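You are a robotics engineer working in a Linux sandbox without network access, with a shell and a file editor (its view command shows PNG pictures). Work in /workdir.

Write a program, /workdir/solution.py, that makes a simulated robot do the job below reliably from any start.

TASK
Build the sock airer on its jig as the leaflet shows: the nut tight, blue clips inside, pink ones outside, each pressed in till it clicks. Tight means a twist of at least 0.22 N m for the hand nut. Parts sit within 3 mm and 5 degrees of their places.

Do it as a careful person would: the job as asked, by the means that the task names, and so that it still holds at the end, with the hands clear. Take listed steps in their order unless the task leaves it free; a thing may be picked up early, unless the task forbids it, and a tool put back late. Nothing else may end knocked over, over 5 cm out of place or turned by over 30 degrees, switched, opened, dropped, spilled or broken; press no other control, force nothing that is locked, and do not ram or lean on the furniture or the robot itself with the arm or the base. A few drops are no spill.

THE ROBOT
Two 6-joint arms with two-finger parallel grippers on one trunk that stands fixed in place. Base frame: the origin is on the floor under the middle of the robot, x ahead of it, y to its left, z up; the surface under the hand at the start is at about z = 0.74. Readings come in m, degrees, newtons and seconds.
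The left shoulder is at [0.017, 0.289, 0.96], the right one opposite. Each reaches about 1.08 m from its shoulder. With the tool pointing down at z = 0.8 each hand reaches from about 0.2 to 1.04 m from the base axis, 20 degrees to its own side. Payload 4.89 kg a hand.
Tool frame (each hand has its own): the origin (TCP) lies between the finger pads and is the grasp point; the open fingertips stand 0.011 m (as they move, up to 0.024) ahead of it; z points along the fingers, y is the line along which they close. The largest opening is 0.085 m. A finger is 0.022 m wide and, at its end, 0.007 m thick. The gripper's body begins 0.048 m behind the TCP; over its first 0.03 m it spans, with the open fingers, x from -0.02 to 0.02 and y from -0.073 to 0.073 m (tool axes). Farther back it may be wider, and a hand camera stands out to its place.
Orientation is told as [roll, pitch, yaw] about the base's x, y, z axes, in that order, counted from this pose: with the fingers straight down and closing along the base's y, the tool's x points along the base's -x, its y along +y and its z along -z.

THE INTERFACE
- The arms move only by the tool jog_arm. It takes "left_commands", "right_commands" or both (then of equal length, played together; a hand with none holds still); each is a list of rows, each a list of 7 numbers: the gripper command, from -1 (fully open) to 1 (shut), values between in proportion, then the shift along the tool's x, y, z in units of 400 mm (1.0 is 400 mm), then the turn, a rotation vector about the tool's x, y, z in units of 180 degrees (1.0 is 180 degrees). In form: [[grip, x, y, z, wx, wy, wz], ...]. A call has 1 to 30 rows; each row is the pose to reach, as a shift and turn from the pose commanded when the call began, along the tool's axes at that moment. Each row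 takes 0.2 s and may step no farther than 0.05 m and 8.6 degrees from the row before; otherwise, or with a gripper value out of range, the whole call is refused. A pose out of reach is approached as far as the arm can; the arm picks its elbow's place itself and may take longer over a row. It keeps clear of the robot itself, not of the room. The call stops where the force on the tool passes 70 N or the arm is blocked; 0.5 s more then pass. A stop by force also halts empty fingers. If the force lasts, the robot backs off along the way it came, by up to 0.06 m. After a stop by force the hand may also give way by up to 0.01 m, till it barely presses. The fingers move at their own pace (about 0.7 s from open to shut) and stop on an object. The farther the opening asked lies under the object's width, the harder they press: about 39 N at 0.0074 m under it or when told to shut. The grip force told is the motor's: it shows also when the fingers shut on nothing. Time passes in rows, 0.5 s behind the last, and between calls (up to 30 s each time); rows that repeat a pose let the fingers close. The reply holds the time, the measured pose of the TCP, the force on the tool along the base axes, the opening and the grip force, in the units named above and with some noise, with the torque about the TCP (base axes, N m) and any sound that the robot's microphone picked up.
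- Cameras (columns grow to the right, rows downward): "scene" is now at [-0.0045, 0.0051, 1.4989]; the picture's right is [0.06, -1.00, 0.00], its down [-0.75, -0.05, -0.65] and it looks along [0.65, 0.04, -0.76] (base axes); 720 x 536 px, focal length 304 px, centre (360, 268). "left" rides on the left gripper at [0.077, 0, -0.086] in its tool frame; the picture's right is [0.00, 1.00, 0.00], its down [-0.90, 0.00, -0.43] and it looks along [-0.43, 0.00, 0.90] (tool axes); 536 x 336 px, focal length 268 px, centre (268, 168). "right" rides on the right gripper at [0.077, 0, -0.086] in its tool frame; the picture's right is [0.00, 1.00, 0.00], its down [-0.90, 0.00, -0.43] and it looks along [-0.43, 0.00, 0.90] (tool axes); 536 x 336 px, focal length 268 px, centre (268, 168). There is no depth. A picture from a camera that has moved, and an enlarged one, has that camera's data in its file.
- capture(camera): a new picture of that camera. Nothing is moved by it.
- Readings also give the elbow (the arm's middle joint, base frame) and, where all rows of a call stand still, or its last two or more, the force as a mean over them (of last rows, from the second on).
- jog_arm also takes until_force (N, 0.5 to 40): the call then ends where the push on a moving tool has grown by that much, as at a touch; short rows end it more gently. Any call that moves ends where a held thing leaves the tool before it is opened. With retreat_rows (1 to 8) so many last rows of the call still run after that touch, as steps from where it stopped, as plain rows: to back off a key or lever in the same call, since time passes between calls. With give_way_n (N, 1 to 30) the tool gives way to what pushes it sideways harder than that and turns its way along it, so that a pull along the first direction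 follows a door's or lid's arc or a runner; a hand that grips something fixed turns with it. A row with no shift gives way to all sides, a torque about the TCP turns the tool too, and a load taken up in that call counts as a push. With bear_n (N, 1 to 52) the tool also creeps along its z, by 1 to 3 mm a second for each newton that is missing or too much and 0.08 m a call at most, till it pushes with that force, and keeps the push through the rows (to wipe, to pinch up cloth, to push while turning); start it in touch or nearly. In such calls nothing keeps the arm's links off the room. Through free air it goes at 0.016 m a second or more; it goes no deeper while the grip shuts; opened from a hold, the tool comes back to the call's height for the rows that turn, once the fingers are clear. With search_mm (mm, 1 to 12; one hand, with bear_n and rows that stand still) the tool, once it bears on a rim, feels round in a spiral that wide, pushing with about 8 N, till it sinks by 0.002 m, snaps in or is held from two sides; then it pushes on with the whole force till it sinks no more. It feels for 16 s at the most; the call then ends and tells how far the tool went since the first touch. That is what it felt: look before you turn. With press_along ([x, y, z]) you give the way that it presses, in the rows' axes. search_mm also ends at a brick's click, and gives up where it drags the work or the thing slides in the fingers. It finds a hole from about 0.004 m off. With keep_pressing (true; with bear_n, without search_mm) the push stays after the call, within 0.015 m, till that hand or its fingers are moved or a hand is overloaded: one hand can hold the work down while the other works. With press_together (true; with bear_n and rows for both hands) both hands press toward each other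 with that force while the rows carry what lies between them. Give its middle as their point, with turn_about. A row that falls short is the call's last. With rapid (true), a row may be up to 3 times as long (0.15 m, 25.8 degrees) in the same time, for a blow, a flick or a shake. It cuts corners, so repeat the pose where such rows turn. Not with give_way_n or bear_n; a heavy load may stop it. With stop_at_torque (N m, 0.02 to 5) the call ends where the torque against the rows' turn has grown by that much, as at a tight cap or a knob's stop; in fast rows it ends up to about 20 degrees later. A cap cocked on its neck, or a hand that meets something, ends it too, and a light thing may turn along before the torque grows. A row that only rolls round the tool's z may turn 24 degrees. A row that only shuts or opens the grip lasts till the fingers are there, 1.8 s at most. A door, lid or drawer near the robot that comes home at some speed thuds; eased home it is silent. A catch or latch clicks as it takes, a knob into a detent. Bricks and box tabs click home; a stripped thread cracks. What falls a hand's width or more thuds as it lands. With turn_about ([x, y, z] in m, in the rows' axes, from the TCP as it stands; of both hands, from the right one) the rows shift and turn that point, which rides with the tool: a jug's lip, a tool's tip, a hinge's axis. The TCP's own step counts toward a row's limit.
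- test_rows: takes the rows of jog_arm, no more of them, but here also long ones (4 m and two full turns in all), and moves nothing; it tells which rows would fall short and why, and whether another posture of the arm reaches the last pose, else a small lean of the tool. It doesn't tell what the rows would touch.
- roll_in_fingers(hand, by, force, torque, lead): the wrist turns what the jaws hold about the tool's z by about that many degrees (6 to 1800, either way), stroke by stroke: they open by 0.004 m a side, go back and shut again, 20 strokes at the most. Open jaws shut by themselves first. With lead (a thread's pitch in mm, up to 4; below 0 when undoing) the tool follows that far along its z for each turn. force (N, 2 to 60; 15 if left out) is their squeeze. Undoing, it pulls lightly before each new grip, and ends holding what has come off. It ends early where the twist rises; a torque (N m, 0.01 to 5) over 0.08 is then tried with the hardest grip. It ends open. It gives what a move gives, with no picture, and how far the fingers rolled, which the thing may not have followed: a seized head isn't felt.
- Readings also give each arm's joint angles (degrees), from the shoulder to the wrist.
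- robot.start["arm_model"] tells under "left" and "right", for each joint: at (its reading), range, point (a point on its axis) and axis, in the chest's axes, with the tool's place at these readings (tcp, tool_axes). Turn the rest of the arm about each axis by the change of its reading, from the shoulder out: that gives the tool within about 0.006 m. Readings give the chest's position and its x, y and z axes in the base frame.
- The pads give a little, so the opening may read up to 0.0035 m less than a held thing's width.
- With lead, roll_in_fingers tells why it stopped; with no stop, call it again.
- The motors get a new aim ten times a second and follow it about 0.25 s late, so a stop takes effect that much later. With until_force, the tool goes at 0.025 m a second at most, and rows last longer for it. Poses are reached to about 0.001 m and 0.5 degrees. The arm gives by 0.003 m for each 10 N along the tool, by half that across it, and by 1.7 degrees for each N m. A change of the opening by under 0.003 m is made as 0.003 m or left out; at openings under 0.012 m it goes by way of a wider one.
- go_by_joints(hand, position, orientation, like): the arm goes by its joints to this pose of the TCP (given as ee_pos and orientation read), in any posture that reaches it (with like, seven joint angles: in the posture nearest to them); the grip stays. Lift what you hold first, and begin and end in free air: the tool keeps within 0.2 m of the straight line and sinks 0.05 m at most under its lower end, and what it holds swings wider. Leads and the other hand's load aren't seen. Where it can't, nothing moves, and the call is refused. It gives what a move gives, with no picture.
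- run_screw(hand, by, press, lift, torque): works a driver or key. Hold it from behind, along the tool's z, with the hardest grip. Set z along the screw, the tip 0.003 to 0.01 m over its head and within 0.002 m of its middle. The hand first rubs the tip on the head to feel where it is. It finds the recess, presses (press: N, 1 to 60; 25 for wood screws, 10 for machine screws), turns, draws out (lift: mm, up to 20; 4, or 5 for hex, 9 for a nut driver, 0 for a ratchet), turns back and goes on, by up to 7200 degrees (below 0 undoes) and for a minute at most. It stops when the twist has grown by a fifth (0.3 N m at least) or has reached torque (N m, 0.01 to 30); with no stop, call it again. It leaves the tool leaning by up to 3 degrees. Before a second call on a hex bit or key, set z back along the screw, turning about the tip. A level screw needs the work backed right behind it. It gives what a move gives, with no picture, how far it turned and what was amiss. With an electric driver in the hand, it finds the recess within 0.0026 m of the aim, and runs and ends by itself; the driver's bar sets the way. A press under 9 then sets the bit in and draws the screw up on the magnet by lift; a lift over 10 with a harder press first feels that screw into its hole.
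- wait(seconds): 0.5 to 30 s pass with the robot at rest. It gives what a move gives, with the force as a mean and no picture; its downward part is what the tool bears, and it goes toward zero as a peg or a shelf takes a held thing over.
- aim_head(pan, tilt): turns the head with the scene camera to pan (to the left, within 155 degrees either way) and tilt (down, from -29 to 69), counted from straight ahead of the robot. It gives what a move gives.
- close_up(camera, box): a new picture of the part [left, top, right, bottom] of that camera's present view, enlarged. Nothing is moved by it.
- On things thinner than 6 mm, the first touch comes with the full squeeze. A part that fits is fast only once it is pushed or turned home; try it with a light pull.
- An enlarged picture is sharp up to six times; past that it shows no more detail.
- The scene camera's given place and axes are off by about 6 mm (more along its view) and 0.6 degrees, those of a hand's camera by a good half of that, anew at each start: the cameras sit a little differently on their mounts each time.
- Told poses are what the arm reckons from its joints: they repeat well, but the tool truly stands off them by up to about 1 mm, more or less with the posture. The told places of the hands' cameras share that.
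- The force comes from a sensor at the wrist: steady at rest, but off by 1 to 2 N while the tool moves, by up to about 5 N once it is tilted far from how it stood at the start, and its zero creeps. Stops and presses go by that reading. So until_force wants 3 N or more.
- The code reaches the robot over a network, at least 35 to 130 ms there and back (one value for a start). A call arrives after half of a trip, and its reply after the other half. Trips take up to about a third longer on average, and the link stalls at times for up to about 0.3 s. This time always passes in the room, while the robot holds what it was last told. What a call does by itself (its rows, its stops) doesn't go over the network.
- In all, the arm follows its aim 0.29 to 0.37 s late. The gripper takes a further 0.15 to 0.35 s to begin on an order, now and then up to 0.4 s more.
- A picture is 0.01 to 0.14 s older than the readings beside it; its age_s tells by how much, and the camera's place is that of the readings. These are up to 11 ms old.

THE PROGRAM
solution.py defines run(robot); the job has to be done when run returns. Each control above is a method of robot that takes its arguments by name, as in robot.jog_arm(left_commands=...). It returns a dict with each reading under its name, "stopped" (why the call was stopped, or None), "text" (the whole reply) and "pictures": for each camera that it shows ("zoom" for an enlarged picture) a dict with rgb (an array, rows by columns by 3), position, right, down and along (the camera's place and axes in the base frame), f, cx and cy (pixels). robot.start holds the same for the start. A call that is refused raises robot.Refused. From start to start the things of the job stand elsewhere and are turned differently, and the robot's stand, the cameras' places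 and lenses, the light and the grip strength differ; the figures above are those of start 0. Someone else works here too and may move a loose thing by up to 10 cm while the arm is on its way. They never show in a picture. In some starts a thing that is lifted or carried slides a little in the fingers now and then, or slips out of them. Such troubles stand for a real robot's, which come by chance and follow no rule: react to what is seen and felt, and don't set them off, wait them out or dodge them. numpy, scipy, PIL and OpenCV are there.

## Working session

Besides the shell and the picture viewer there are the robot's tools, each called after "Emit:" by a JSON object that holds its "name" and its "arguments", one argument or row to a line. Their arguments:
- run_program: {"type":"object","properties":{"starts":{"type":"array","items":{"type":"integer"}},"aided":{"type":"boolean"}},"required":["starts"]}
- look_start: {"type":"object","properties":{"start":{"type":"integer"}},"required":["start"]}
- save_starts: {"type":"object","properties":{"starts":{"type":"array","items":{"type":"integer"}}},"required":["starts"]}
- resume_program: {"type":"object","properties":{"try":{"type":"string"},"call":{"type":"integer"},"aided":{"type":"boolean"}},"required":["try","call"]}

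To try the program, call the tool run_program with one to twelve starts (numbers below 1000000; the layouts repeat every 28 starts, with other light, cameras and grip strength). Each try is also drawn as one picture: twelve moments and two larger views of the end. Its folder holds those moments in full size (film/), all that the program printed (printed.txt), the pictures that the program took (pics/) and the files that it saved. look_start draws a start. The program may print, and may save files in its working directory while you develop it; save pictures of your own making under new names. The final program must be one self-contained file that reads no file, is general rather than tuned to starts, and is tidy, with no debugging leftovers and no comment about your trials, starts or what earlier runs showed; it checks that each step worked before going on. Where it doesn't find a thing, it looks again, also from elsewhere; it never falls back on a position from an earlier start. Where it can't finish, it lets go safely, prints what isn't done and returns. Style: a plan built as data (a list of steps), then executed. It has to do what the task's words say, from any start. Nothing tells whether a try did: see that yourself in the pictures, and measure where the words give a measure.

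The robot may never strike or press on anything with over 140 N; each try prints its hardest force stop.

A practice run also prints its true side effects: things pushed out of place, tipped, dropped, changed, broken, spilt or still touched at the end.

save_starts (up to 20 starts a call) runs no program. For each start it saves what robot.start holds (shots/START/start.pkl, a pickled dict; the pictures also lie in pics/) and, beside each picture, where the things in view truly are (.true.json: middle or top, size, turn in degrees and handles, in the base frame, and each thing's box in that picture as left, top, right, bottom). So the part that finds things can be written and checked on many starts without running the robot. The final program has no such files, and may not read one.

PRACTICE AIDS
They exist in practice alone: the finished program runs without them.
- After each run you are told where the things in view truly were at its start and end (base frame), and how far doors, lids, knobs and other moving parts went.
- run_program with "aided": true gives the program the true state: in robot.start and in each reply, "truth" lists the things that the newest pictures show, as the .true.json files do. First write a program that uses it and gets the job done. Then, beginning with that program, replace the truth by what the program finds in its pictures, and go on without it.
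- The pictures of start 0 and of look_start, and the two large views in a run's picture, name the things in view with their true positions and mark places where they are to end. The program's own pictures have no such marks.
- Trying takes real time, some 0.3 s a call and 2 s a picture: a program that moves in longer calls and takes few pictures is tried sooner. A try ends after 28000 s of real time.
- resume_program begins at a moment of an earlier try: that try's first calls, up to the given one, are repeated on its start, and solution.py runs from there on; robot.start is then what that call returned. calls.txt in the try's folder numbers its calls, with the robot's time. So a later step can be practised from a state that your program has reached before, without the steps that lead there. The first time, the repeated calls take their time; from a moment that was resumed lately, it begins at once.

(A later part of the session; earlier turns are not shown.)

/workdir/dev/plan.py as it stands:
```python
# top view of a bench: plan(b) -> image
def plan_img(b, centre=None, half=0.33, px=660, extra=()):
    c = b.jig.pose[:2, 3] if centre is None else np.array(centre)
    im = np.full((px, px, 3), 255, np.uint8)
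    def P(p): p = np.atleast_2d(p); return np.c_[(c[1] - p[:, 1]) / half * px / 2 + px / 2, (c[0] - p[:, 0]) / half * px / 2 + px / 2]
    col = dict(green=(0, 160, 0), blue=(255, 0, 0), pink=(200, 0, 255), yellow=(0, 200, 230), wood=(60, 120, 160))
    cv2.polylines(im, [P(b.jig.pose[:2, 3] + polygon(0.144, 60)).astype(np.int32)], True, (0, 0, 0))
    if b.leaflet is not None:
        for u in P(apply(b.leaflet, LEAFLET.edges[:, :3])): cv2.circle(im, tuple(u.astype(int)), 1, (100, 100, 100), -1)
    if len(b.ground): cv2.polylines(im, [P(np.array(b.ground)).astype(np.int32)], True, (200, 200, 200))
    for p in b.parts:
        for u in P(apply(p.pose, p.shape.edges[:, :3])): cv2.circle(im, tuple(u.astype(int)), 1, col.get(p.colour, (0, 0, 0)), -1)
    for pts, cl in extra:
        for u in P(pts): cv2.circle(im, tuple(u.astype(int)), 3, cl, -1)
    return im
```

View /workdir/tmp/a.png

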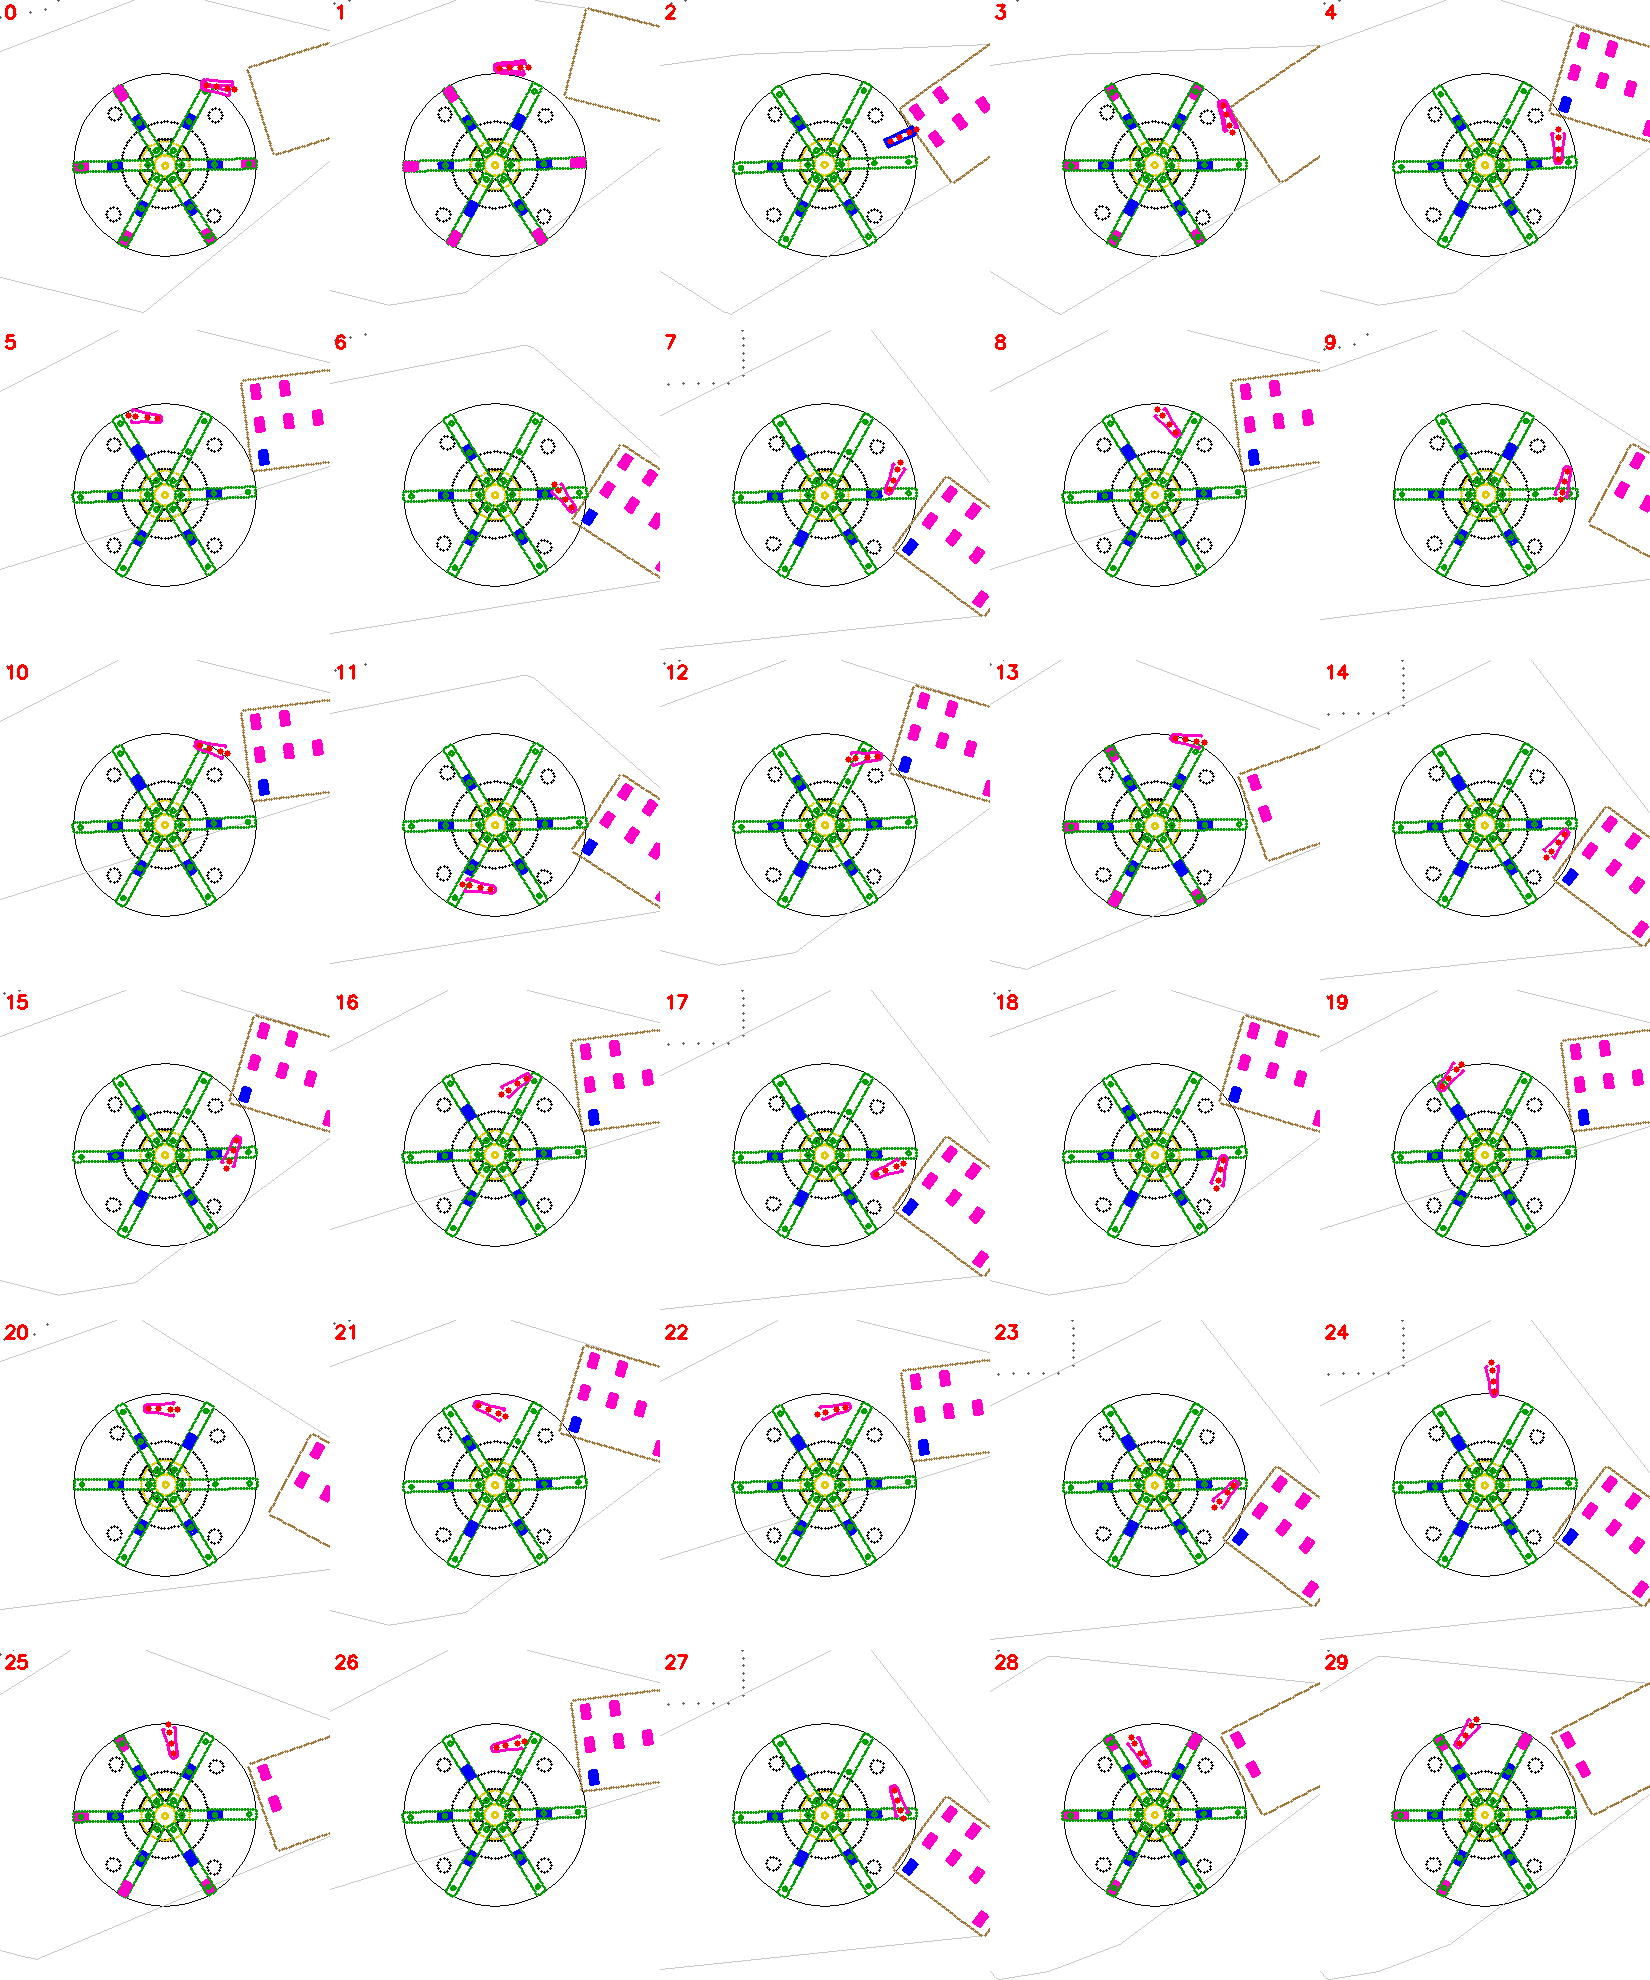

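```bash
cd /workdir && ls && wc -l src/*.py && cmp solution.py tmp/solution_041.py && echo same && grep -n "^def \|^class " src/60_handling.py
```

```text
__pycache__
dev
pics
runs
shots
solution.py
src
start0
tmp
  274 src/10_geometry.py
  258 src/20_vision.py
  215 src/30_hand.py
  246 src/40_bench.py
  221 src/50_parts.py
  503 src/60_handling.py
  192 src/70_steps.py
   54 src/80_plan.py
 1963 total
same
13:def cost_of(grasp):
17:def holds_on(shape, T, final):
37:def strain(hand, T):
45:def squeeze(bench, hand, T, opening, solids, way=UP):
52:def way_out(bench, hand, T, opening, solids):
61:def grasps(bench, part, T, final, held=None):
73:def best_grasp(bench, candidates, goal):
91:def first_grasp(bench, candidates, groups):
97:def on_ground(bench, T, beyond=0.0):
102:def remoteness(place):
107:def table_places(bench, part, sides):
118:def rest_places(bench, part):
122:def ready_places(bench, part):
130:def offered(bench, grasp):
142:def stops_for(bench, part, firsts):
151:def choose_grasp(bench, parts, goal):
173:def holds(hand):
177:def confirm(bench, hand, part):
191:def release(hand, way=UP * RISE):
199:def come_near(bench, hand, T, way):
208:def pick(bench, grasp):
236:def fit_load(hand, view, play, pivot=(0, 0, FINGERTIP - 0.008), pitches=(0,), across=(0,), down=(0,)):
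248:def measure_hold(hand, view):
263:def clip_unmoved(hand, view):
270:def gauge_clip(bench, hand, goal):
291:def past_load(bench, hand, view, T, base):
297:def lookout(bench, hand, base, over, marks):
307:def line_up(bench, hand, base, seat, height, in_doubt):
333:def engage(bench, hand, base, seat, brink, drop):
355:def set_down(bench, hand, goal):
371:def put_aside(bench, hand):
391:def hand_over(bench, held, goal):
405:def fingertip_on(point, axes):
411:def touches_at(bench, points, solids):
422:def drag(bench, touches, step, solids):
437:def drag_free(bench, part):
459:def drag_board(bench, clip):
473:def fetch(bench, shape, colour, goal):
```

```bash
cd /workdir && cat src/60_handling.py
```

```text
# ---------------------------------------------------------------- choosing grasps

SLACK = 12 * MM  # how much wider than a part the fingers open
RISE = 34 * MM   # how far over a part or a seat the hand stops to look
STEEPEST = 72    # how far the tool may lean from straight down
DETOUR = 35      # the cost of laying a part down on the way; a degree of lean costs 1
BOARD_SHIFT = 30 * MM  # well under the 5 cm by which a thing may end out of place

# How to take a part, by which way out and, once chosen, where to. It is final if the part is built in from it.
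Grasp = namedtuple("Grasp", "cost part hand tool way hold width final goal for_other", defaults=[None, False])


def cost_of(grasp):
    return grasp.cost if grasp else np.inf


def holds_on(shape, T, final):
    """Ways to hold a part that lies at T: their cost, its width and the tool's pose in the part's axes.

    To be built in, a part is held from above, across its y and not by an end.
    """
    sides = [side for side in SIDES_UP[:1 if final else None] if tilt_of(T @ side) < 50]
    for side, yaw in itertools.product(sides, range(0, 360, min(shape.symmetry, 180 if final else 90))):
        axes = side @ turn("z", yaw)
        length, width, height = shape.handle[np.abs(axes[:3, :3]).argmax(0)]
        floor = shift(z=-shape.handle[2] / 2) @ axes @ shift(z=max(2 * MM - height / 2, height / 2 - 21 * MM))
        grips = [x for x in shape.grips if width < 0.04 and abs(x) < (length / 4 if final else length / 2 + 3 * MM)]
        for (rank, x), lean in itertools.product(enumerate(grips), span(shape.lean if final else STEEPEST, 6)):
            over = 6 * np.cos(np.radians(lean)) + 11 * abs(np.sin(np.radians(lean)))
            G = floor @ shift(x, 0, over * MM) @ turn("y", lean) @ DOWNWARD @ shift(z=6 * MM - FINGERTIP)
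            across, wide, deep = apply(inv(G), shape.points).T
            extra = (2 * wide[(np.abs(across) < 11 * MM) & (deep < FINGERTIP)] - width).max(initial=0)
            key_unseen, grazing = shape.key[0] * G[0, 0] < 0, max(0, -lean - 18)
            yield 3 * rank + 5 * extra / MM + final * (15 * key_unseen + 3 * grazing), width + extra, G


def strain(hand, T):
    """What a tool's pose costs in lean and stretch; it is infinite where the hand cannot work."""
    lean = 180 - tilt_of(T)
    if lean > STEEPEST + 2 or not hand.reaches(T, 0.006) or not hand.reaches(raised(T, RISE), 0.004):
        return np.inf
    return lean / 2 + max(0, lean - 45) + 150 * max(0, 0.06 - hand.spare_reach(T))


def squeeze(bench, hand, T, opening, solids, way=UP):
    """What the narrowness of a way out from a tool's pose costs; it is infinite where the hand does not pass."""
    body = hand.body(T, opening)
    gap = bench.gap(np.vstack([body + (*way * back, 0) for back in np.arange(4 * MM, 0.1, 0.012)]), solids)
    return 10 * max(0, 5 - gap / MM) if gap > 1.5 * MM else np.inf


def way_out(bench, hand, T, opening, solids):
    """The way by which the fingers come and go, and its cost: upward along the pads if free, else backward."""
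    for extra, way in ((0, unit(UP - T[:3, 1] * T[2, 1])), (15, -T[:3, 2])):
        cost = extra + squeeze(bench, hand, T, opening, solids, way)
        if cost < np.inf:
            break
    return way, cost


def grasps(bench, part, T, final, held=None):
    """All ways in which a hand could take the part if it lay at T, or if the other held it there in that grasp."""
    solids = bench.solids([part]) + (held.hand.solids(T @ inv(held.hold), held.width) if held else [])
    hands, found = [bench.other(held.hand)] if held else bench.hands, []
    for (cost, width, G), hand in itertools.product(holds_on(part.shape, T, final), hands):
        cost += strain(hand, T @ G) + 10 * apart(hand.pose, T)[0] + 50 * bench.missed(T @ G)
        if cost < np.inf:
            way, narrow = way_out(bench, hand, T @ G, width + SLACK, solids)
            found.append(Grasp(cost + narrow, part, hand, T @ G, way, inv(G), width, final))
    return [grasp for grasp in found if grasp.cost < np.inf]


def best_grasp(bench, candidates, goal):
    """Of grasps on one part, the best for putting it at the goal, or None."""
    options, best = [], None
    for grasp in candidates:
        for yaw in range(0, 360, grasp.part.shape.symmetry):
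            end = goal @ turn("z", yaw)
            hand, T = grasp.hand, end @ inv(grasp.hold)
            effort = strain(hand, T) + 0.01 * abs(hand.roll(grasp.tool) - hand.roll(T))
            options.append(grasp._replace(cost=grasp.cost + effort, goal=end))
    solids = bench.solids([grasp.part for grasp in candidates[:1]])
    for grasp in sorted(options, key=cost_of):
        if grasp.cost >= cost_of(best):
            break
        narrow = squeeze(bench, grasp.hand, grasp.goal @ inv(grasp.hold), grasp.width + SLACK, solids)
        best = min(best, grasp._replace(cost=grasp.cost + narrow), key=cost_of)
    return best


def first_grasp(bench, candidates, groups):
    """The best grasp for the first of these groups of places in which any can be served, or None."""
    bests = (min((best_grasp(bench, candidates, T) for T in group), key=cost_of, default=None) for group in groups)
    return next(filter(None, bests), None)


def on_ground(bench, T, beyond=0.0):
    """Whether a pose is among the places where things were seen to lie, or no farther beyond them than this."""
    return cv2.pointPolygonTest(bench.ground, T[:2, 3], True) > -beyond


def remoteness(place):
    """How far a place is from where both hands work best."""
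    return np.hypot(place[0] - 0.5, place[1])


def table_places(bench, part, sides):
    """For each of these sides up, a dozen new poses at which the part can rest on the table, clear of all else."""
    solids = bench.solids([part]) + JIG.solids_at(bench.jig.pose, 0.045)
    spots = sorted(itertools.product(np.arange(0.4, 0.9, 0.04), span(0.6, 0.04)), key=remoteness)
    for side in sides:
        rest = shift(z=bench.table - apply(side, part.shape.edges[:, :3])[:, 2].min()) @ side
        poses = (shift(*spot) @ turn("z", yaw) @ rest for spot in spots for yaw in range(0, 360, 90))
        new = (T for T in poses if on_ground(bench, T) and np.greater(apart(T, part.pose), (0.1, 45)).any())
        yield from itertools.islice((T for T in new if clearance(balls_at(T, part.shape.balls), solids) > 0.02), 12)


def rest_places(bench, part):
    return [table_places(bench, part, sides) for sides in part.shape.rests]


def ready_places(bench, part):
    """Poses at which the part can wait the right way up: on the table or, for a clip, in the board."""
    if part.shape is not CLIP:
        return table_places(bench, part, SIDES_UP[:1])
    return [T for board in bench.loose(BOARD, "wood") for T in board.pose @ BOARD_SEATS
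            if clearance(balls_at(T, CLIP.balls), bench.solids([part, board])) > 0.005]


def offered(bench, grasp):
    """The grasp with a goal at which it holds a clip upright by its legs, in the air before the other hand, or None."""
    hand = grasp.hand
    place = np.array((0.5, -0.15 * np.sign(hand.shoulder[1]), bench.table + 0.27))
    goal = pose(place) @ turn("z", bearing(place - hand.shoulder) - bearing(grasp.hold[2, :3]))
    T = goal @ inv(grasp.hold)
    by_legs = apply(T, (0, 0, FINGERTIP))[2] < place[2] - 0.035
    if by_legs and -0.35 < T[2, 2] < 0.15 and hand.reaches(T, 0.006):
        return grasp._replace(goal=goal, for_other=True)
    return None


def stops_for(bench, part, firsts):
    """Those of the grasps that bring the part to a stop the right way up, with their goals."""
    upright = [grasp for grasp in firsts if part.shape is not CLIP or grasp.hold[2, 2] < -0.8]
    if upright:
        yield from (best_grasp(bench, upright, place) for place in ready_places(bench, part))
    if part.shape is CLIP:
        yield from (offered(bench, grasp) for grasp in firsts)


def choose_grasp(bench, parts, goal):
    """The first grasp on the cheapest way of one of these parts to the goal, or None.

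    The way is direct, or has a stop the right way up; a fallen part may need a rest on another side before that.
    """
    best = None
    for part in parts:
        if cost_of(best) > 15:
            best = min(best, best_grasp(bench, grasps(bench, part, part.pose, True), goal), key=cost_of)
    for part in parts:
        firsts = grasps(bench, part, part.pose, False) if cost_of(best) > DETOUR + 25 else []
        for first in sorted(stops_for(bench, part, firsts), key=cost_of):
            if cost_of(first) + DETOUR < cost_of(best):
                second = best_grasp(bench, grasps(bench, part, first.goal, True, first.for_other and first), goal)
                best = min(best, first._replace(cost=first.cost + DETOUR + cost_of(second)), key=cost_of)
        if part.fallen and not best:
            best = first_grasp(bench, firsts, rest_places(bench, part))
    return best


# ---------------------------------------------------------------- handling

def holds(hand):
    return hand.width > 0.006


def confirm(bench, hand, part):
    """Measures the part under the hand anew; returns whether it lies about as it was thought to."""
    view = hand.snap(part.points).behind(bench.solids([part]))
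    T, seen = locate(view, part.shape, part.colour, part.pose)
    distance, angle = apart(T, part.pose)
    if seen < 0.45 or distance > 0.006 or angle > 12:
        bench.forget(part)
        return False
    part.pose = ribbed_face([view], T) if part.shape is ARM else T
    upturned = apart(part.pose, T)[1] > 90
    part.fallen = part.fallen or upturned
    return not upturned


def release(hand, way=UP * RISE):
    """Lets go of the part where it is and draws the fingers clear of it."""
    hand.load.pose = hand.load_pose
    hand.grip(hand.width + SLACK)
    hand.load = None
    hand.move(moved(hand.pose, way), 0.008)


def come_near(bench, hand, T, way):
    """Brings the tool near to a pose, down this way out."""
    if way[2] > 0.99:
        bench.go(hand, moved(T, way * RISE))
    else:
        bench.go(hand, moved(T, way * 0.09))
        hand.move(moved(T, way * RISE), 0.01)


def pick(bench, grasp):
    """Takes a part as chosen, unless a last look shows that it has been moved."""
    part, hand, way, bench.grasp = grasp.part, grasp.hand, grasp.way, grasp
    hand.grip(grasp.width + SLACK)
    come_near(bench, hand, grasp.tool, way)
    if not confirm(bench, hand, part):
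        return
    tool, other = part.pose @ inv(grasp.hold), bench.other(hand)
    hand.settle(moved(tool, way * RISE), (0, 0, FINGERTIP))
    if hand.feel(-way * RISE, 5, 3 * MM):
        hand.move(moved(hand.pose, way * MM))
    leeway = 3.5 * MM if grasp.final else 6 * MM
    if (hand.pose - tool)[:3, 3] @ way < leeway:
        hand.grip(0)
    if not holds(hand) or hand.width > grasp.width + leeway:
        hand.grip(grasp.width + SLACK)
        hand.move(moved(hand.pose, way * RISE), 0.008)
        bench.forget(part)
        bench.misses.append(tool)
        raise Trouble(f"the fingers did not get the {part}")
    offset = apply(inv(hand.pose), part.pose[:3, 3]) - grasp.hold[:3, 3]
    hand.load, hand.hold = part, moved(grasp.hold, offset * (1, 0, 1))
    if other.load:
        release(other, -other.pose[:3, 2] * 0.06)
    elif hand.feel(way * 0.016, 15, 5 * MM):
        raise Trouble(f"the {part} did not come up")


def fit_load(hand, view, play, pivot=(0, 0, FINGERTIP - 0.008), pitches=(0,), across=(0,), down=(0,)):
    """The best fit of a held part that may have turned about a point of the tool, and slid by so many mm."""
    if not holds(hand):
        raise Trouble(f"the {hand.load} is no longer in the fingers")
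    shape, hinge = hand.load.shape, hand.pose @ pose(pivot)
    colour = None if shape is CLIP else hand.load.colour
    turned = spread(hinge, pitches=pitches) @ inv(hinge) @ hand.load_pose
    steps = [pose((x * unit(hinge[:3, 0] * (1, 1, 0)) - z * UP) * MM) for x in across for z in down]
    guess = view.best_of(shape, colour, np.concatenate([step @ turned for step in steps]), 0.6 * MM)
    return fit([view], shape, colour, guess, play, 1.8 * MM)


def measure_hold(hand, view):
    """Measures how the part lies in the fingers: as it was thought to, a little slid, or far off."""
    play, enough = play_on(hand.hold[1, :3], 3, 2, 0.4), 0.6 if hand.load.shape is CLIP else 0.7
    T, seen = fit_load(hand, view, play)
    others = [fit_load(hand, view, play, down=np.arange(0, 16, 0.5))]
    if seen < max(enough + 0.1, others[0][1] - 0.12):
        others += [fit_load(hand, view, play + 1, pitches=pitch + span(8, 2), across=span(16, 1), down=span(10, 1))
                   for pitch in span(32, 16)]
    if best_seen(others)[1] > seen + 0.12:
        T, seen = best_seen(others)
    if seen < enough:
        raise Trouble(f"the {hand.load} is not made out in the fingers")
    hand.hold = inv(hand.pose) @ T


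def clip_unmoved(hand, view):
    """Whether the clip looks as if it had not slid in the fingers."""
    T, seen = fit_load(hand, view, (0.15, 0.5, 0.3, 0.3, 0.12, 0.1))
    distance, hand.hold = apart(T, hand.load_pose)[0], inv(hand.pose) @ T
    return seen > 0.8 and distance < 1.25 * MM


def gauge_clip(bench, hand, goal):
    """Measures how a clip lies in the fingers while it is held as for the goal.

    Seen nearly end on, a shift down looks like one to the side, so its stud is first touched to the jig's ring.
    """
    ring = apply(bench.jig.pose, np.c_[polygon(0.11, 12)[1::2], np.zeros(6)])
    overs = [moved(goal, spot + UP * RISE - apply(goal, CLIP.key)) @ inv(hand.hold) for spot in ring]
    bench.go(hand, min(overs, key=lambda T: strain(hand, raised(T, -RISE)) + 100 * apart(T, hand.pose)[0]
                       + squeeze(bench, hand, raised(T, -RISE), hand.width, bench.solids())))
    touched = hand.feel(-UP * (RISE + 0.016), 4, 1 * MM)
    hand.hold = inv(hand.pose) @ raised(hand.load_pose, ring[0, 2] - apply(hand.load_pose, CLIP.key)[2])
    hand.move(raised(hand.pose, RISE), 0.008)
    view, stud = hand.snap(apply(hand.load_pose, CLIP.points), 0.014), apply(hand.hold, CLIP.key)
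    play = play_on(hand.hold[1, :3], 3, 2, 0.4) * (1, 1, 0.03, 1, 1, 1)
    T, seen = best_seen(fit_load(hand, view, play, stud, pitch + span(4, 1), span(24, 0.5))
                        for pitch in sorted(span(24, 8), key=abs))
    if not touched or seen < 0.7:
        raise Trouble(f"the {hand.load} is not made out in the fingers")
    hand.hold = inv(hand.pose) @ T


def past_load(bench, hand, view, T, base):
    """The view with the hand's load, at the tool's pose T, and all that stands on the base in its way."""
    beneath = [base, bench.jig, *bench.loose(BOARD, "wood")]
    return view.behind(bench.solids(beneath, 1.5 * MM) + hand.load.shape.solids_at(T @ hand.hold, 1.5 * MM))


def lookout(bench, hand, base, over, marks):
    """The free pose nearest to the one over a seat from which the camera sees a good share of these marks."""
    axes = unit(over[:3, :2].T * (1, 1, 0))
    steps = sorted(itertools.product(np.arange(-0.08, 0.03, 0.02), span(0.04, 0.02)), key=np.linalg.norm)
    poses = [moved(over, step @ axes) for step in steps]
    poses = [T for T in poses if hand.reaches(T) and bench.room(hand, [T]) > 0.006]
    shown = [past_load(bench, hand, hand.outlook(T), T, base).shows(marks).sum() for T in poses]
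    return next((T for T, count in zip(poses, shown) if count >= 0.6 * max(shown)), over)


def line_up(bench, hand, base, seat, height, in_doubt):
    """Looks at the held part and at its seat on the base, and brings it to this height over the seat."""
    part, over = hand.load, raised(base.pose @ seat @ inv(hand.hold), RISE)
    rims = apply(base.pose, base.shape.edges[base.shape.edges[:, 8] > 0.5, :3])
    distances = np.linalg.norm(rims - apply(base.pose @ seat, part.shape.key), axis=1)
    marks = rims[distances < (0.03 if base.shape is ARM else 0.08)]
    outlook = lookout(bench, hand, base, over, marks)
    bench.go(hand, outlook)
    view = hand.snap(np.vstack([marks, apply(hand.load_pose, part.shape.points)]), 0.006)
    to_gauge = part.shape is CLIP and (in_doubt or not clip_unmoved(hand, view))
    if part.shape is not CLIP:
        measure_hold(hand, view)
    view, guess = past_load(bench, hand, view, hand.pose, base), base.pose
    if base.shape is ARM:
        guess = view.best_of(ARM, base.colour, [bench.swung(guess, angle) for angle in span(4, 0.25)], 0.5 * MM)
    T, seen = fit([view], base.shape, base.colour, guess, KNOWN)
    if seen > 0.5:
        base.pose = T
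    if to_gauge:
        gauge_clip(bench, hand, base.pose @ seat)
    seated = base.pose @ seat @ inv(hand.hold)
    if apart(hand.pose, raised(seated, RISE))[0] > 0.012:
        bench.go(hand, raised(seated, RISE))
    hand.settle(raised(seated, height), apply(hand.hold, part.shape.key))


def engage(bench, hand, base, seat, brink, drop):
    """Lowers the held part toward its seat until it is at least drop below the brink.

    Where it stops on the brink, it is aimed anew and tried at more and more places round the aim.
    """
    asides = np.vstack([(0, 0)] + [polygon(0.7 * MM * ring, 6 * ring) for ring in (1, 2, 3)])
    for count in (1, 7, len(asides)):
        line_up(bench, hand, base, seat, brink + 5 * MM, in_doubt=hand.load.fallen or count > 1)
        seated, highs = base.pose @ seat @ inv(hand.hold), []
        for aside in asides[:count]:
            if highs:
                hand.settle(shift(*aside, max(highs) + 3 * MM) @ seated, apply(hand.hold, hand.load.shape.key))
            if not hand.feel(-UP * (brink + 0.016), 4, 0.8 * MM) or not holds(hand):
                raise Trouble(f"the {hand.load} does not meet its seat")
            highs.append(hand.load_pose[2, 3] - (base.pose @ seat)[2, 3])
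            if highs[-1] < np.clip(np.median(highs), brink, brink + drop) - drop:
                return
            hand.move(raised(hand.pose, max(brink - highs[-1], 0) + 5 * MM), 0.008)
        hand.move(raised(seated, RISE), 0.008)
    raise Trouble(f"the {hand.load} stops {highs[0] / MM:.0f} mm over its seat")


def set_down(bench, hand, goal):
    """Puts the held part on the table, or a clip into the board."""
    part = hand.load
    part.fallen = tilt_of(goal) > 1
    if part.shape is CLIP and not part.fallen:
        engage(bench, hand, Part(SOCKET, "wood", raised(goal, -CLIP_HEIGHT)), shift(z=CLIP_HEIGHT), CLIP_STUD, 5 * MM)
    else:
        bench.go(hand, raised(goal @ inv(hand.hold), RISE))
        measure_hold(hand, hand.snap(apply(hand.load_pose, part.shape.points)))
        hand.settle(raised(goal @ inv(hand.hold), 0.008))
        hand.feel(-UP * 0.016, 4, 1 * MM)
    release(hand)
    part.pose = goal
    confirm(bench, hand, part)


def put_aside(bench, hand):
    """Frees the hand: neatly if that can be done, else by lowering the part, as it hangs, to the bare table."""
    part = hand.load
    held = [bench.grasp._replace(hand=hand, tool=hand.pose, hold=hand.hold, width=hand.width)]
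    neat = first_grasp(bench, held, [ready_places(bench, part), *rest_places(bench, part)])
    if neat:
        with contextlib.suppress(Trouble):
            set_down(bench, hand, neat.goal)
    if hand.load and holds(hand):
        sides = (pose(axes=(T @ hand.hold)[:3, :3]) for T in (hand.pose, DOWNWARD))
        places = ([raised(T, RISE) for T in table_places(bench, part, [side])] for side in sides)
        rough = first_grasp(bench, held, places)
        if rough:
            with contextlib.suppress(NoWay):
                bench.go(hand, rough.goal @ inv(rough.hold))
        hand.feel(-UP * (hand.pose[2, 3] - bench.table), 4)
        release(hand)
        bench.forget(part)


def hand_over(bench, held, goal):
    """Holds a clip up by its legs and takes it by its head with the other hand; returns that hand's grasp."""
    giver, part = held.hand, held.part
    bench.go(giver, held.goal @ inv(held.hold))
    measure_hold(giver, giver.snap(apply(giver.load_pose, part.shape.points)))
    part.pose = giver.load_pose
    grasp = best_grasp(bench, grasps(bench, part, part.pose, True, held._replace(hold=giver.hold)), goal)
    if grasp:
        pick(bench, grasp)
    if giver.load:
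        raise Trouble(f"the {part} did not pass from hand to hand")
    return grasp


def fingertip_on(point, axes):
    """The pose with these axes at which the shut fingers' lowest point is at this point, and that lowest point."""
    lowest = (-np.clip(0.07 * axes[2, 0], -0.01, 0.01), 0, FINGERTIP)
    return pose(point - axes[:3, :3] @ lowest, axes[:3, :3]), lowest


def touches_at(bench, points, solids):
    """The ways to bring shut fingertips to one of the points: their cost, the hand, the tool's pose and its way out."""
    for point, hand, heading, lean in itertools.product(points, bench.hands, range(0, 360, 30), span(STEEPEST, 9)):
        T, _ = fingertip_on(point, turn("ZY", (heading, lean)) @ DOWNWARD)
        cost = strain(hand, T) + 300 * np.linalg.norm(point - points.mean(0))
        if cost < np.inf:
            way, narrow = way_out(bench, hand, T, 0, solids)
            if narrow < np.inf:
                yield cost + narrow + 50 * bench.missed(T), hand, T, way


def drag(bench, touches, step, solids):
    """Drags a thing by this step under the shut fingertips; returns whether one of the touches had room for that."""
    steps = [pose(step * k) for k in np.linspace(0, 1, 12)]
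    for _, hand, T, way in sorted(touches, key=lambda touch: touch[0])[:40]:
        if all(strain(hand, step @ T) + squeeze(bench, hand, step @ T, 0, solids, way) < np.inf for step in steps):
            bench.misses.append(T)
            hand.grip(0)
            come_near(bench, hand, T, way)
            if hand.feel(-way * RISE, 4, 1 * MM) or hand.feel(-UP * 0.011, 4, 1 * MM):
                hand.play([step @ raised(hand.pose, -3 * MM) for step in steps], until_force=20)
            hand.move(moved(hand.pose, way * RISE), 0.008)
            return True
    return False


def drag_free(bench, part):
    """Drags a lying part to a freer place; returns whether there was a way to."""
    solids, balls = bench.solids([part]), balls_at(part.pose, part.shape.balls)
    tops = np.array([ball[:3] + UP * ball[3] for ball in balls if ball[3] > 5 * MM])
    tops = tops[~hidden(tops + UP * 4 * MM, tops[0] + UP, part.shape.solids_at(part.pose))]
    touches = list(touches_at(bench, tops, solids))
    lengthwise = turn("z", bearing(balls[-1] - balls[0]))[:2, :2]
    goals = [shift(*lengthwise @ step) @ part.pose for radius in (0.025, 0.06, 0.1) for step in polygon(radius, 12)]
    for goal in sorted(goals, key=lambda T: remoteness(T[:3, 3]) + 2 * apart(T, part.pose)[0] + bench.missed(T) / 5):
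        step = (goal - part.pose)[:3, 3]
        room = clearance(np.vstack([balls_at(pose(step * k), balls) for k in np.linspace(0, 1, 12)[1:]]), solids)
        if (room >= min(2.5 * MM, clearance(balls, solids) - 3 * MM)
                and on_ground(bench, goal, 0.04 if part.shape is ARM else 0.3)
                and any(grasp.cost <= 40 for grasp in grasps(bench, part, goal, False))
                and drag(bench, touches, step, solids)):
            part.pose = goal
            bench.forget(part)
            bench.misses.append(goal)
            return True
    return False


def drag_board(bench, clip):
    """Drags the board a little from the jig, once only, if this clip stands close to it; returns whether it did."""
    away, boards = (clip.pose - bench.jig.pose)[:3, 3] * (1, 1, 0), bench.loose(BOARD, "wood")
    if bench.board_dragged or np.linalg.norm(away) > 0.18 or not boards:
        return False
    riders, step = boards + standing_clips(bench), unit(away) * BOARD_SHIFT
    touches = touches_at(bench, apply(boards[0].pose, BOARD_GAPS), bench.solids(boards))
    if drag(bench, touches, step, bench.solids(riders)):
        bench.board_dragged = True
        for part in riders:
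            part.pose = moved(part.pose, step)
    return bench.board_dragged


def fetch(bench, shape, colour, goal):
    """Takes a loose part, a fallen one first, to be put at the goal; returns the hand and the goal's turn."""
    for _ in range(8):
        search(bench, shape, colour, anyhow=True)
        parts = sorted(bench.loose(shape, colour), key=lambda part: apart(part.pose, goal)[0])
        if not parts:
            raise Trouble(f"a {colour} {shape.name} is not to be found")
        fallen = [part for part in parts if part.fallen]
        on_jig = [part for part in fallen if part.points[:, 2].mean() > bench.jig.pose[2, 3]]
        standing = [part for part in parts if part in standing_clips(bench)]
        grasp = choose_grasp(bench, fallen, goal)
        if not grasp and any(drag_free(bench, part) for part in on_jig):
            continue
        if not grasp:
            grasp = choose_grasp(bench, [part for part in parts if not part.fallen], goal)
            if cost_of(grasp) > 2 * DETOUR and any(drag_board(bench, clip) for clip in standing):
                continue
        if not grasp:
            if any(drag_free(bench, part) for part in parts if part not in standing):
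                continue
            break
        pick(bench, grasp)
        if grasp.hand.load and grasp.for_other:
            grasp = hand_over(bench, grasp, goal)
        if grasp.hand.load and grasp.final:
            return grasp.hand, inv(goal) @ grasp.goal
        if grasp.hand.load:
            set_down(bench, grasp.hand, grasp.goal)
    raise Trouble(f"no hand can take the {colour} {shape.name} to its place")
```

```bash
cd /workdir && cat tmp/cases.py tmp/t48.py; cat dev/drop.py
```

```text
import os; os.environ['OMP_NUM_THREADS']='1'; os.environ['OPENBLAS_NUM_THREADS']='1'
exec(open('/workdir/dev/lib.py').read()); exec(open('/workdir/dev/plan.py').read())
import time,sys
def cases(kinds=('NONE',), real=True):
    if real:
        for run,call in (('047_start114',476),('039_start104',624),('039_start88',812),('031_start4',473)):
            b=load_bench(run,call); b.misses=[]
            for p in [p for p in b.parts if p.fallen and not p.fixed and p.shape is CLIP]: yield run+' r%.0f'%(1000*np.linalg.norm(p.points.mean(0)[:2]-b.jig.pose[:2,3])),b,p
    for l in open('/workdir/tmp/cover1.txt'):
        run,call,r,h,yaw,res,_=l.split()
        if res[:4] not in kinds: continue
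        b=load_bench(run,int(call))
        for p in b.loose(CLIP,'blue')+b.loose(CLIP,'pink'):
            if p.fallen: b.parts.remove(p)
        c=round_jig(b,float(r),float(h)); c[2]=b.table+0.0063
        p=Part(CLIP,'pink',pose(c)@turn('z',float(yaw))@turn('x',90)@shift(z=0.031)); p.fallen=True; b.parts.append(p)
        yield '%s r%.0f h%.0f'%(run,float(r)*1000,float(h)),b,p
exec(open('/workdir/tmp/cases.py').read())
ims=[]
for n,(name,b,p) in enumerate(cases()):
    solids,balls=b.solids([p]),balls_at(p.pose,CLIP.balls)
    tops=np.array([x[:3]+UP*x[3] for x in balls if x[3]>5*MM])
    t=time.time(); T=list(touches_at(b,tops,solids))
    print(n,name,'touches',len(T),'%.0fs'%(time.time()-t),flush=True)
    im=plan_img(b,px=330,half=0.26,extra=[(tops,(0,0,255))]); cv2.putText(im,str(n),(4,18),0,.6,(0,0,255),2); ims.append(im)
sheet(ims,5)


# ---- practice only: let go of some parts on the way
_follow = Hand.follow
_DROP = dict(n=0)
def _follow2(self, path):
    if 'rng' not in _DROP:
        _DROP['rng'] = rng = np.random.default_rng(int(abs(np.sum(self.robot.start['pictures']['scene']['position'])) * 1e5) + DROP_SEED)
        _DROP['at'] = set(rng.choice(13, DROP_COUNT, replace=False).tolist())
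    if self.load and self.load.shape is CLIP and len(path) > 9 and DBG['bench'].grasp.final:
        _DROP['n'] += 1
        if _DROP['n'] - 1 in _DROP['at']:
            k = int(_DROP['rng'].integers(3, len(path) - 3))
            self.play(path[:k]); self.opening = 0.025; self.play(path[k:k + 3]); self.grip(0)
            raise Trouble('practice drop')
    _follow(self, path)
Hand.follow = _follow2
DROP_SEED, DROP_COUNT = 2, 2
```

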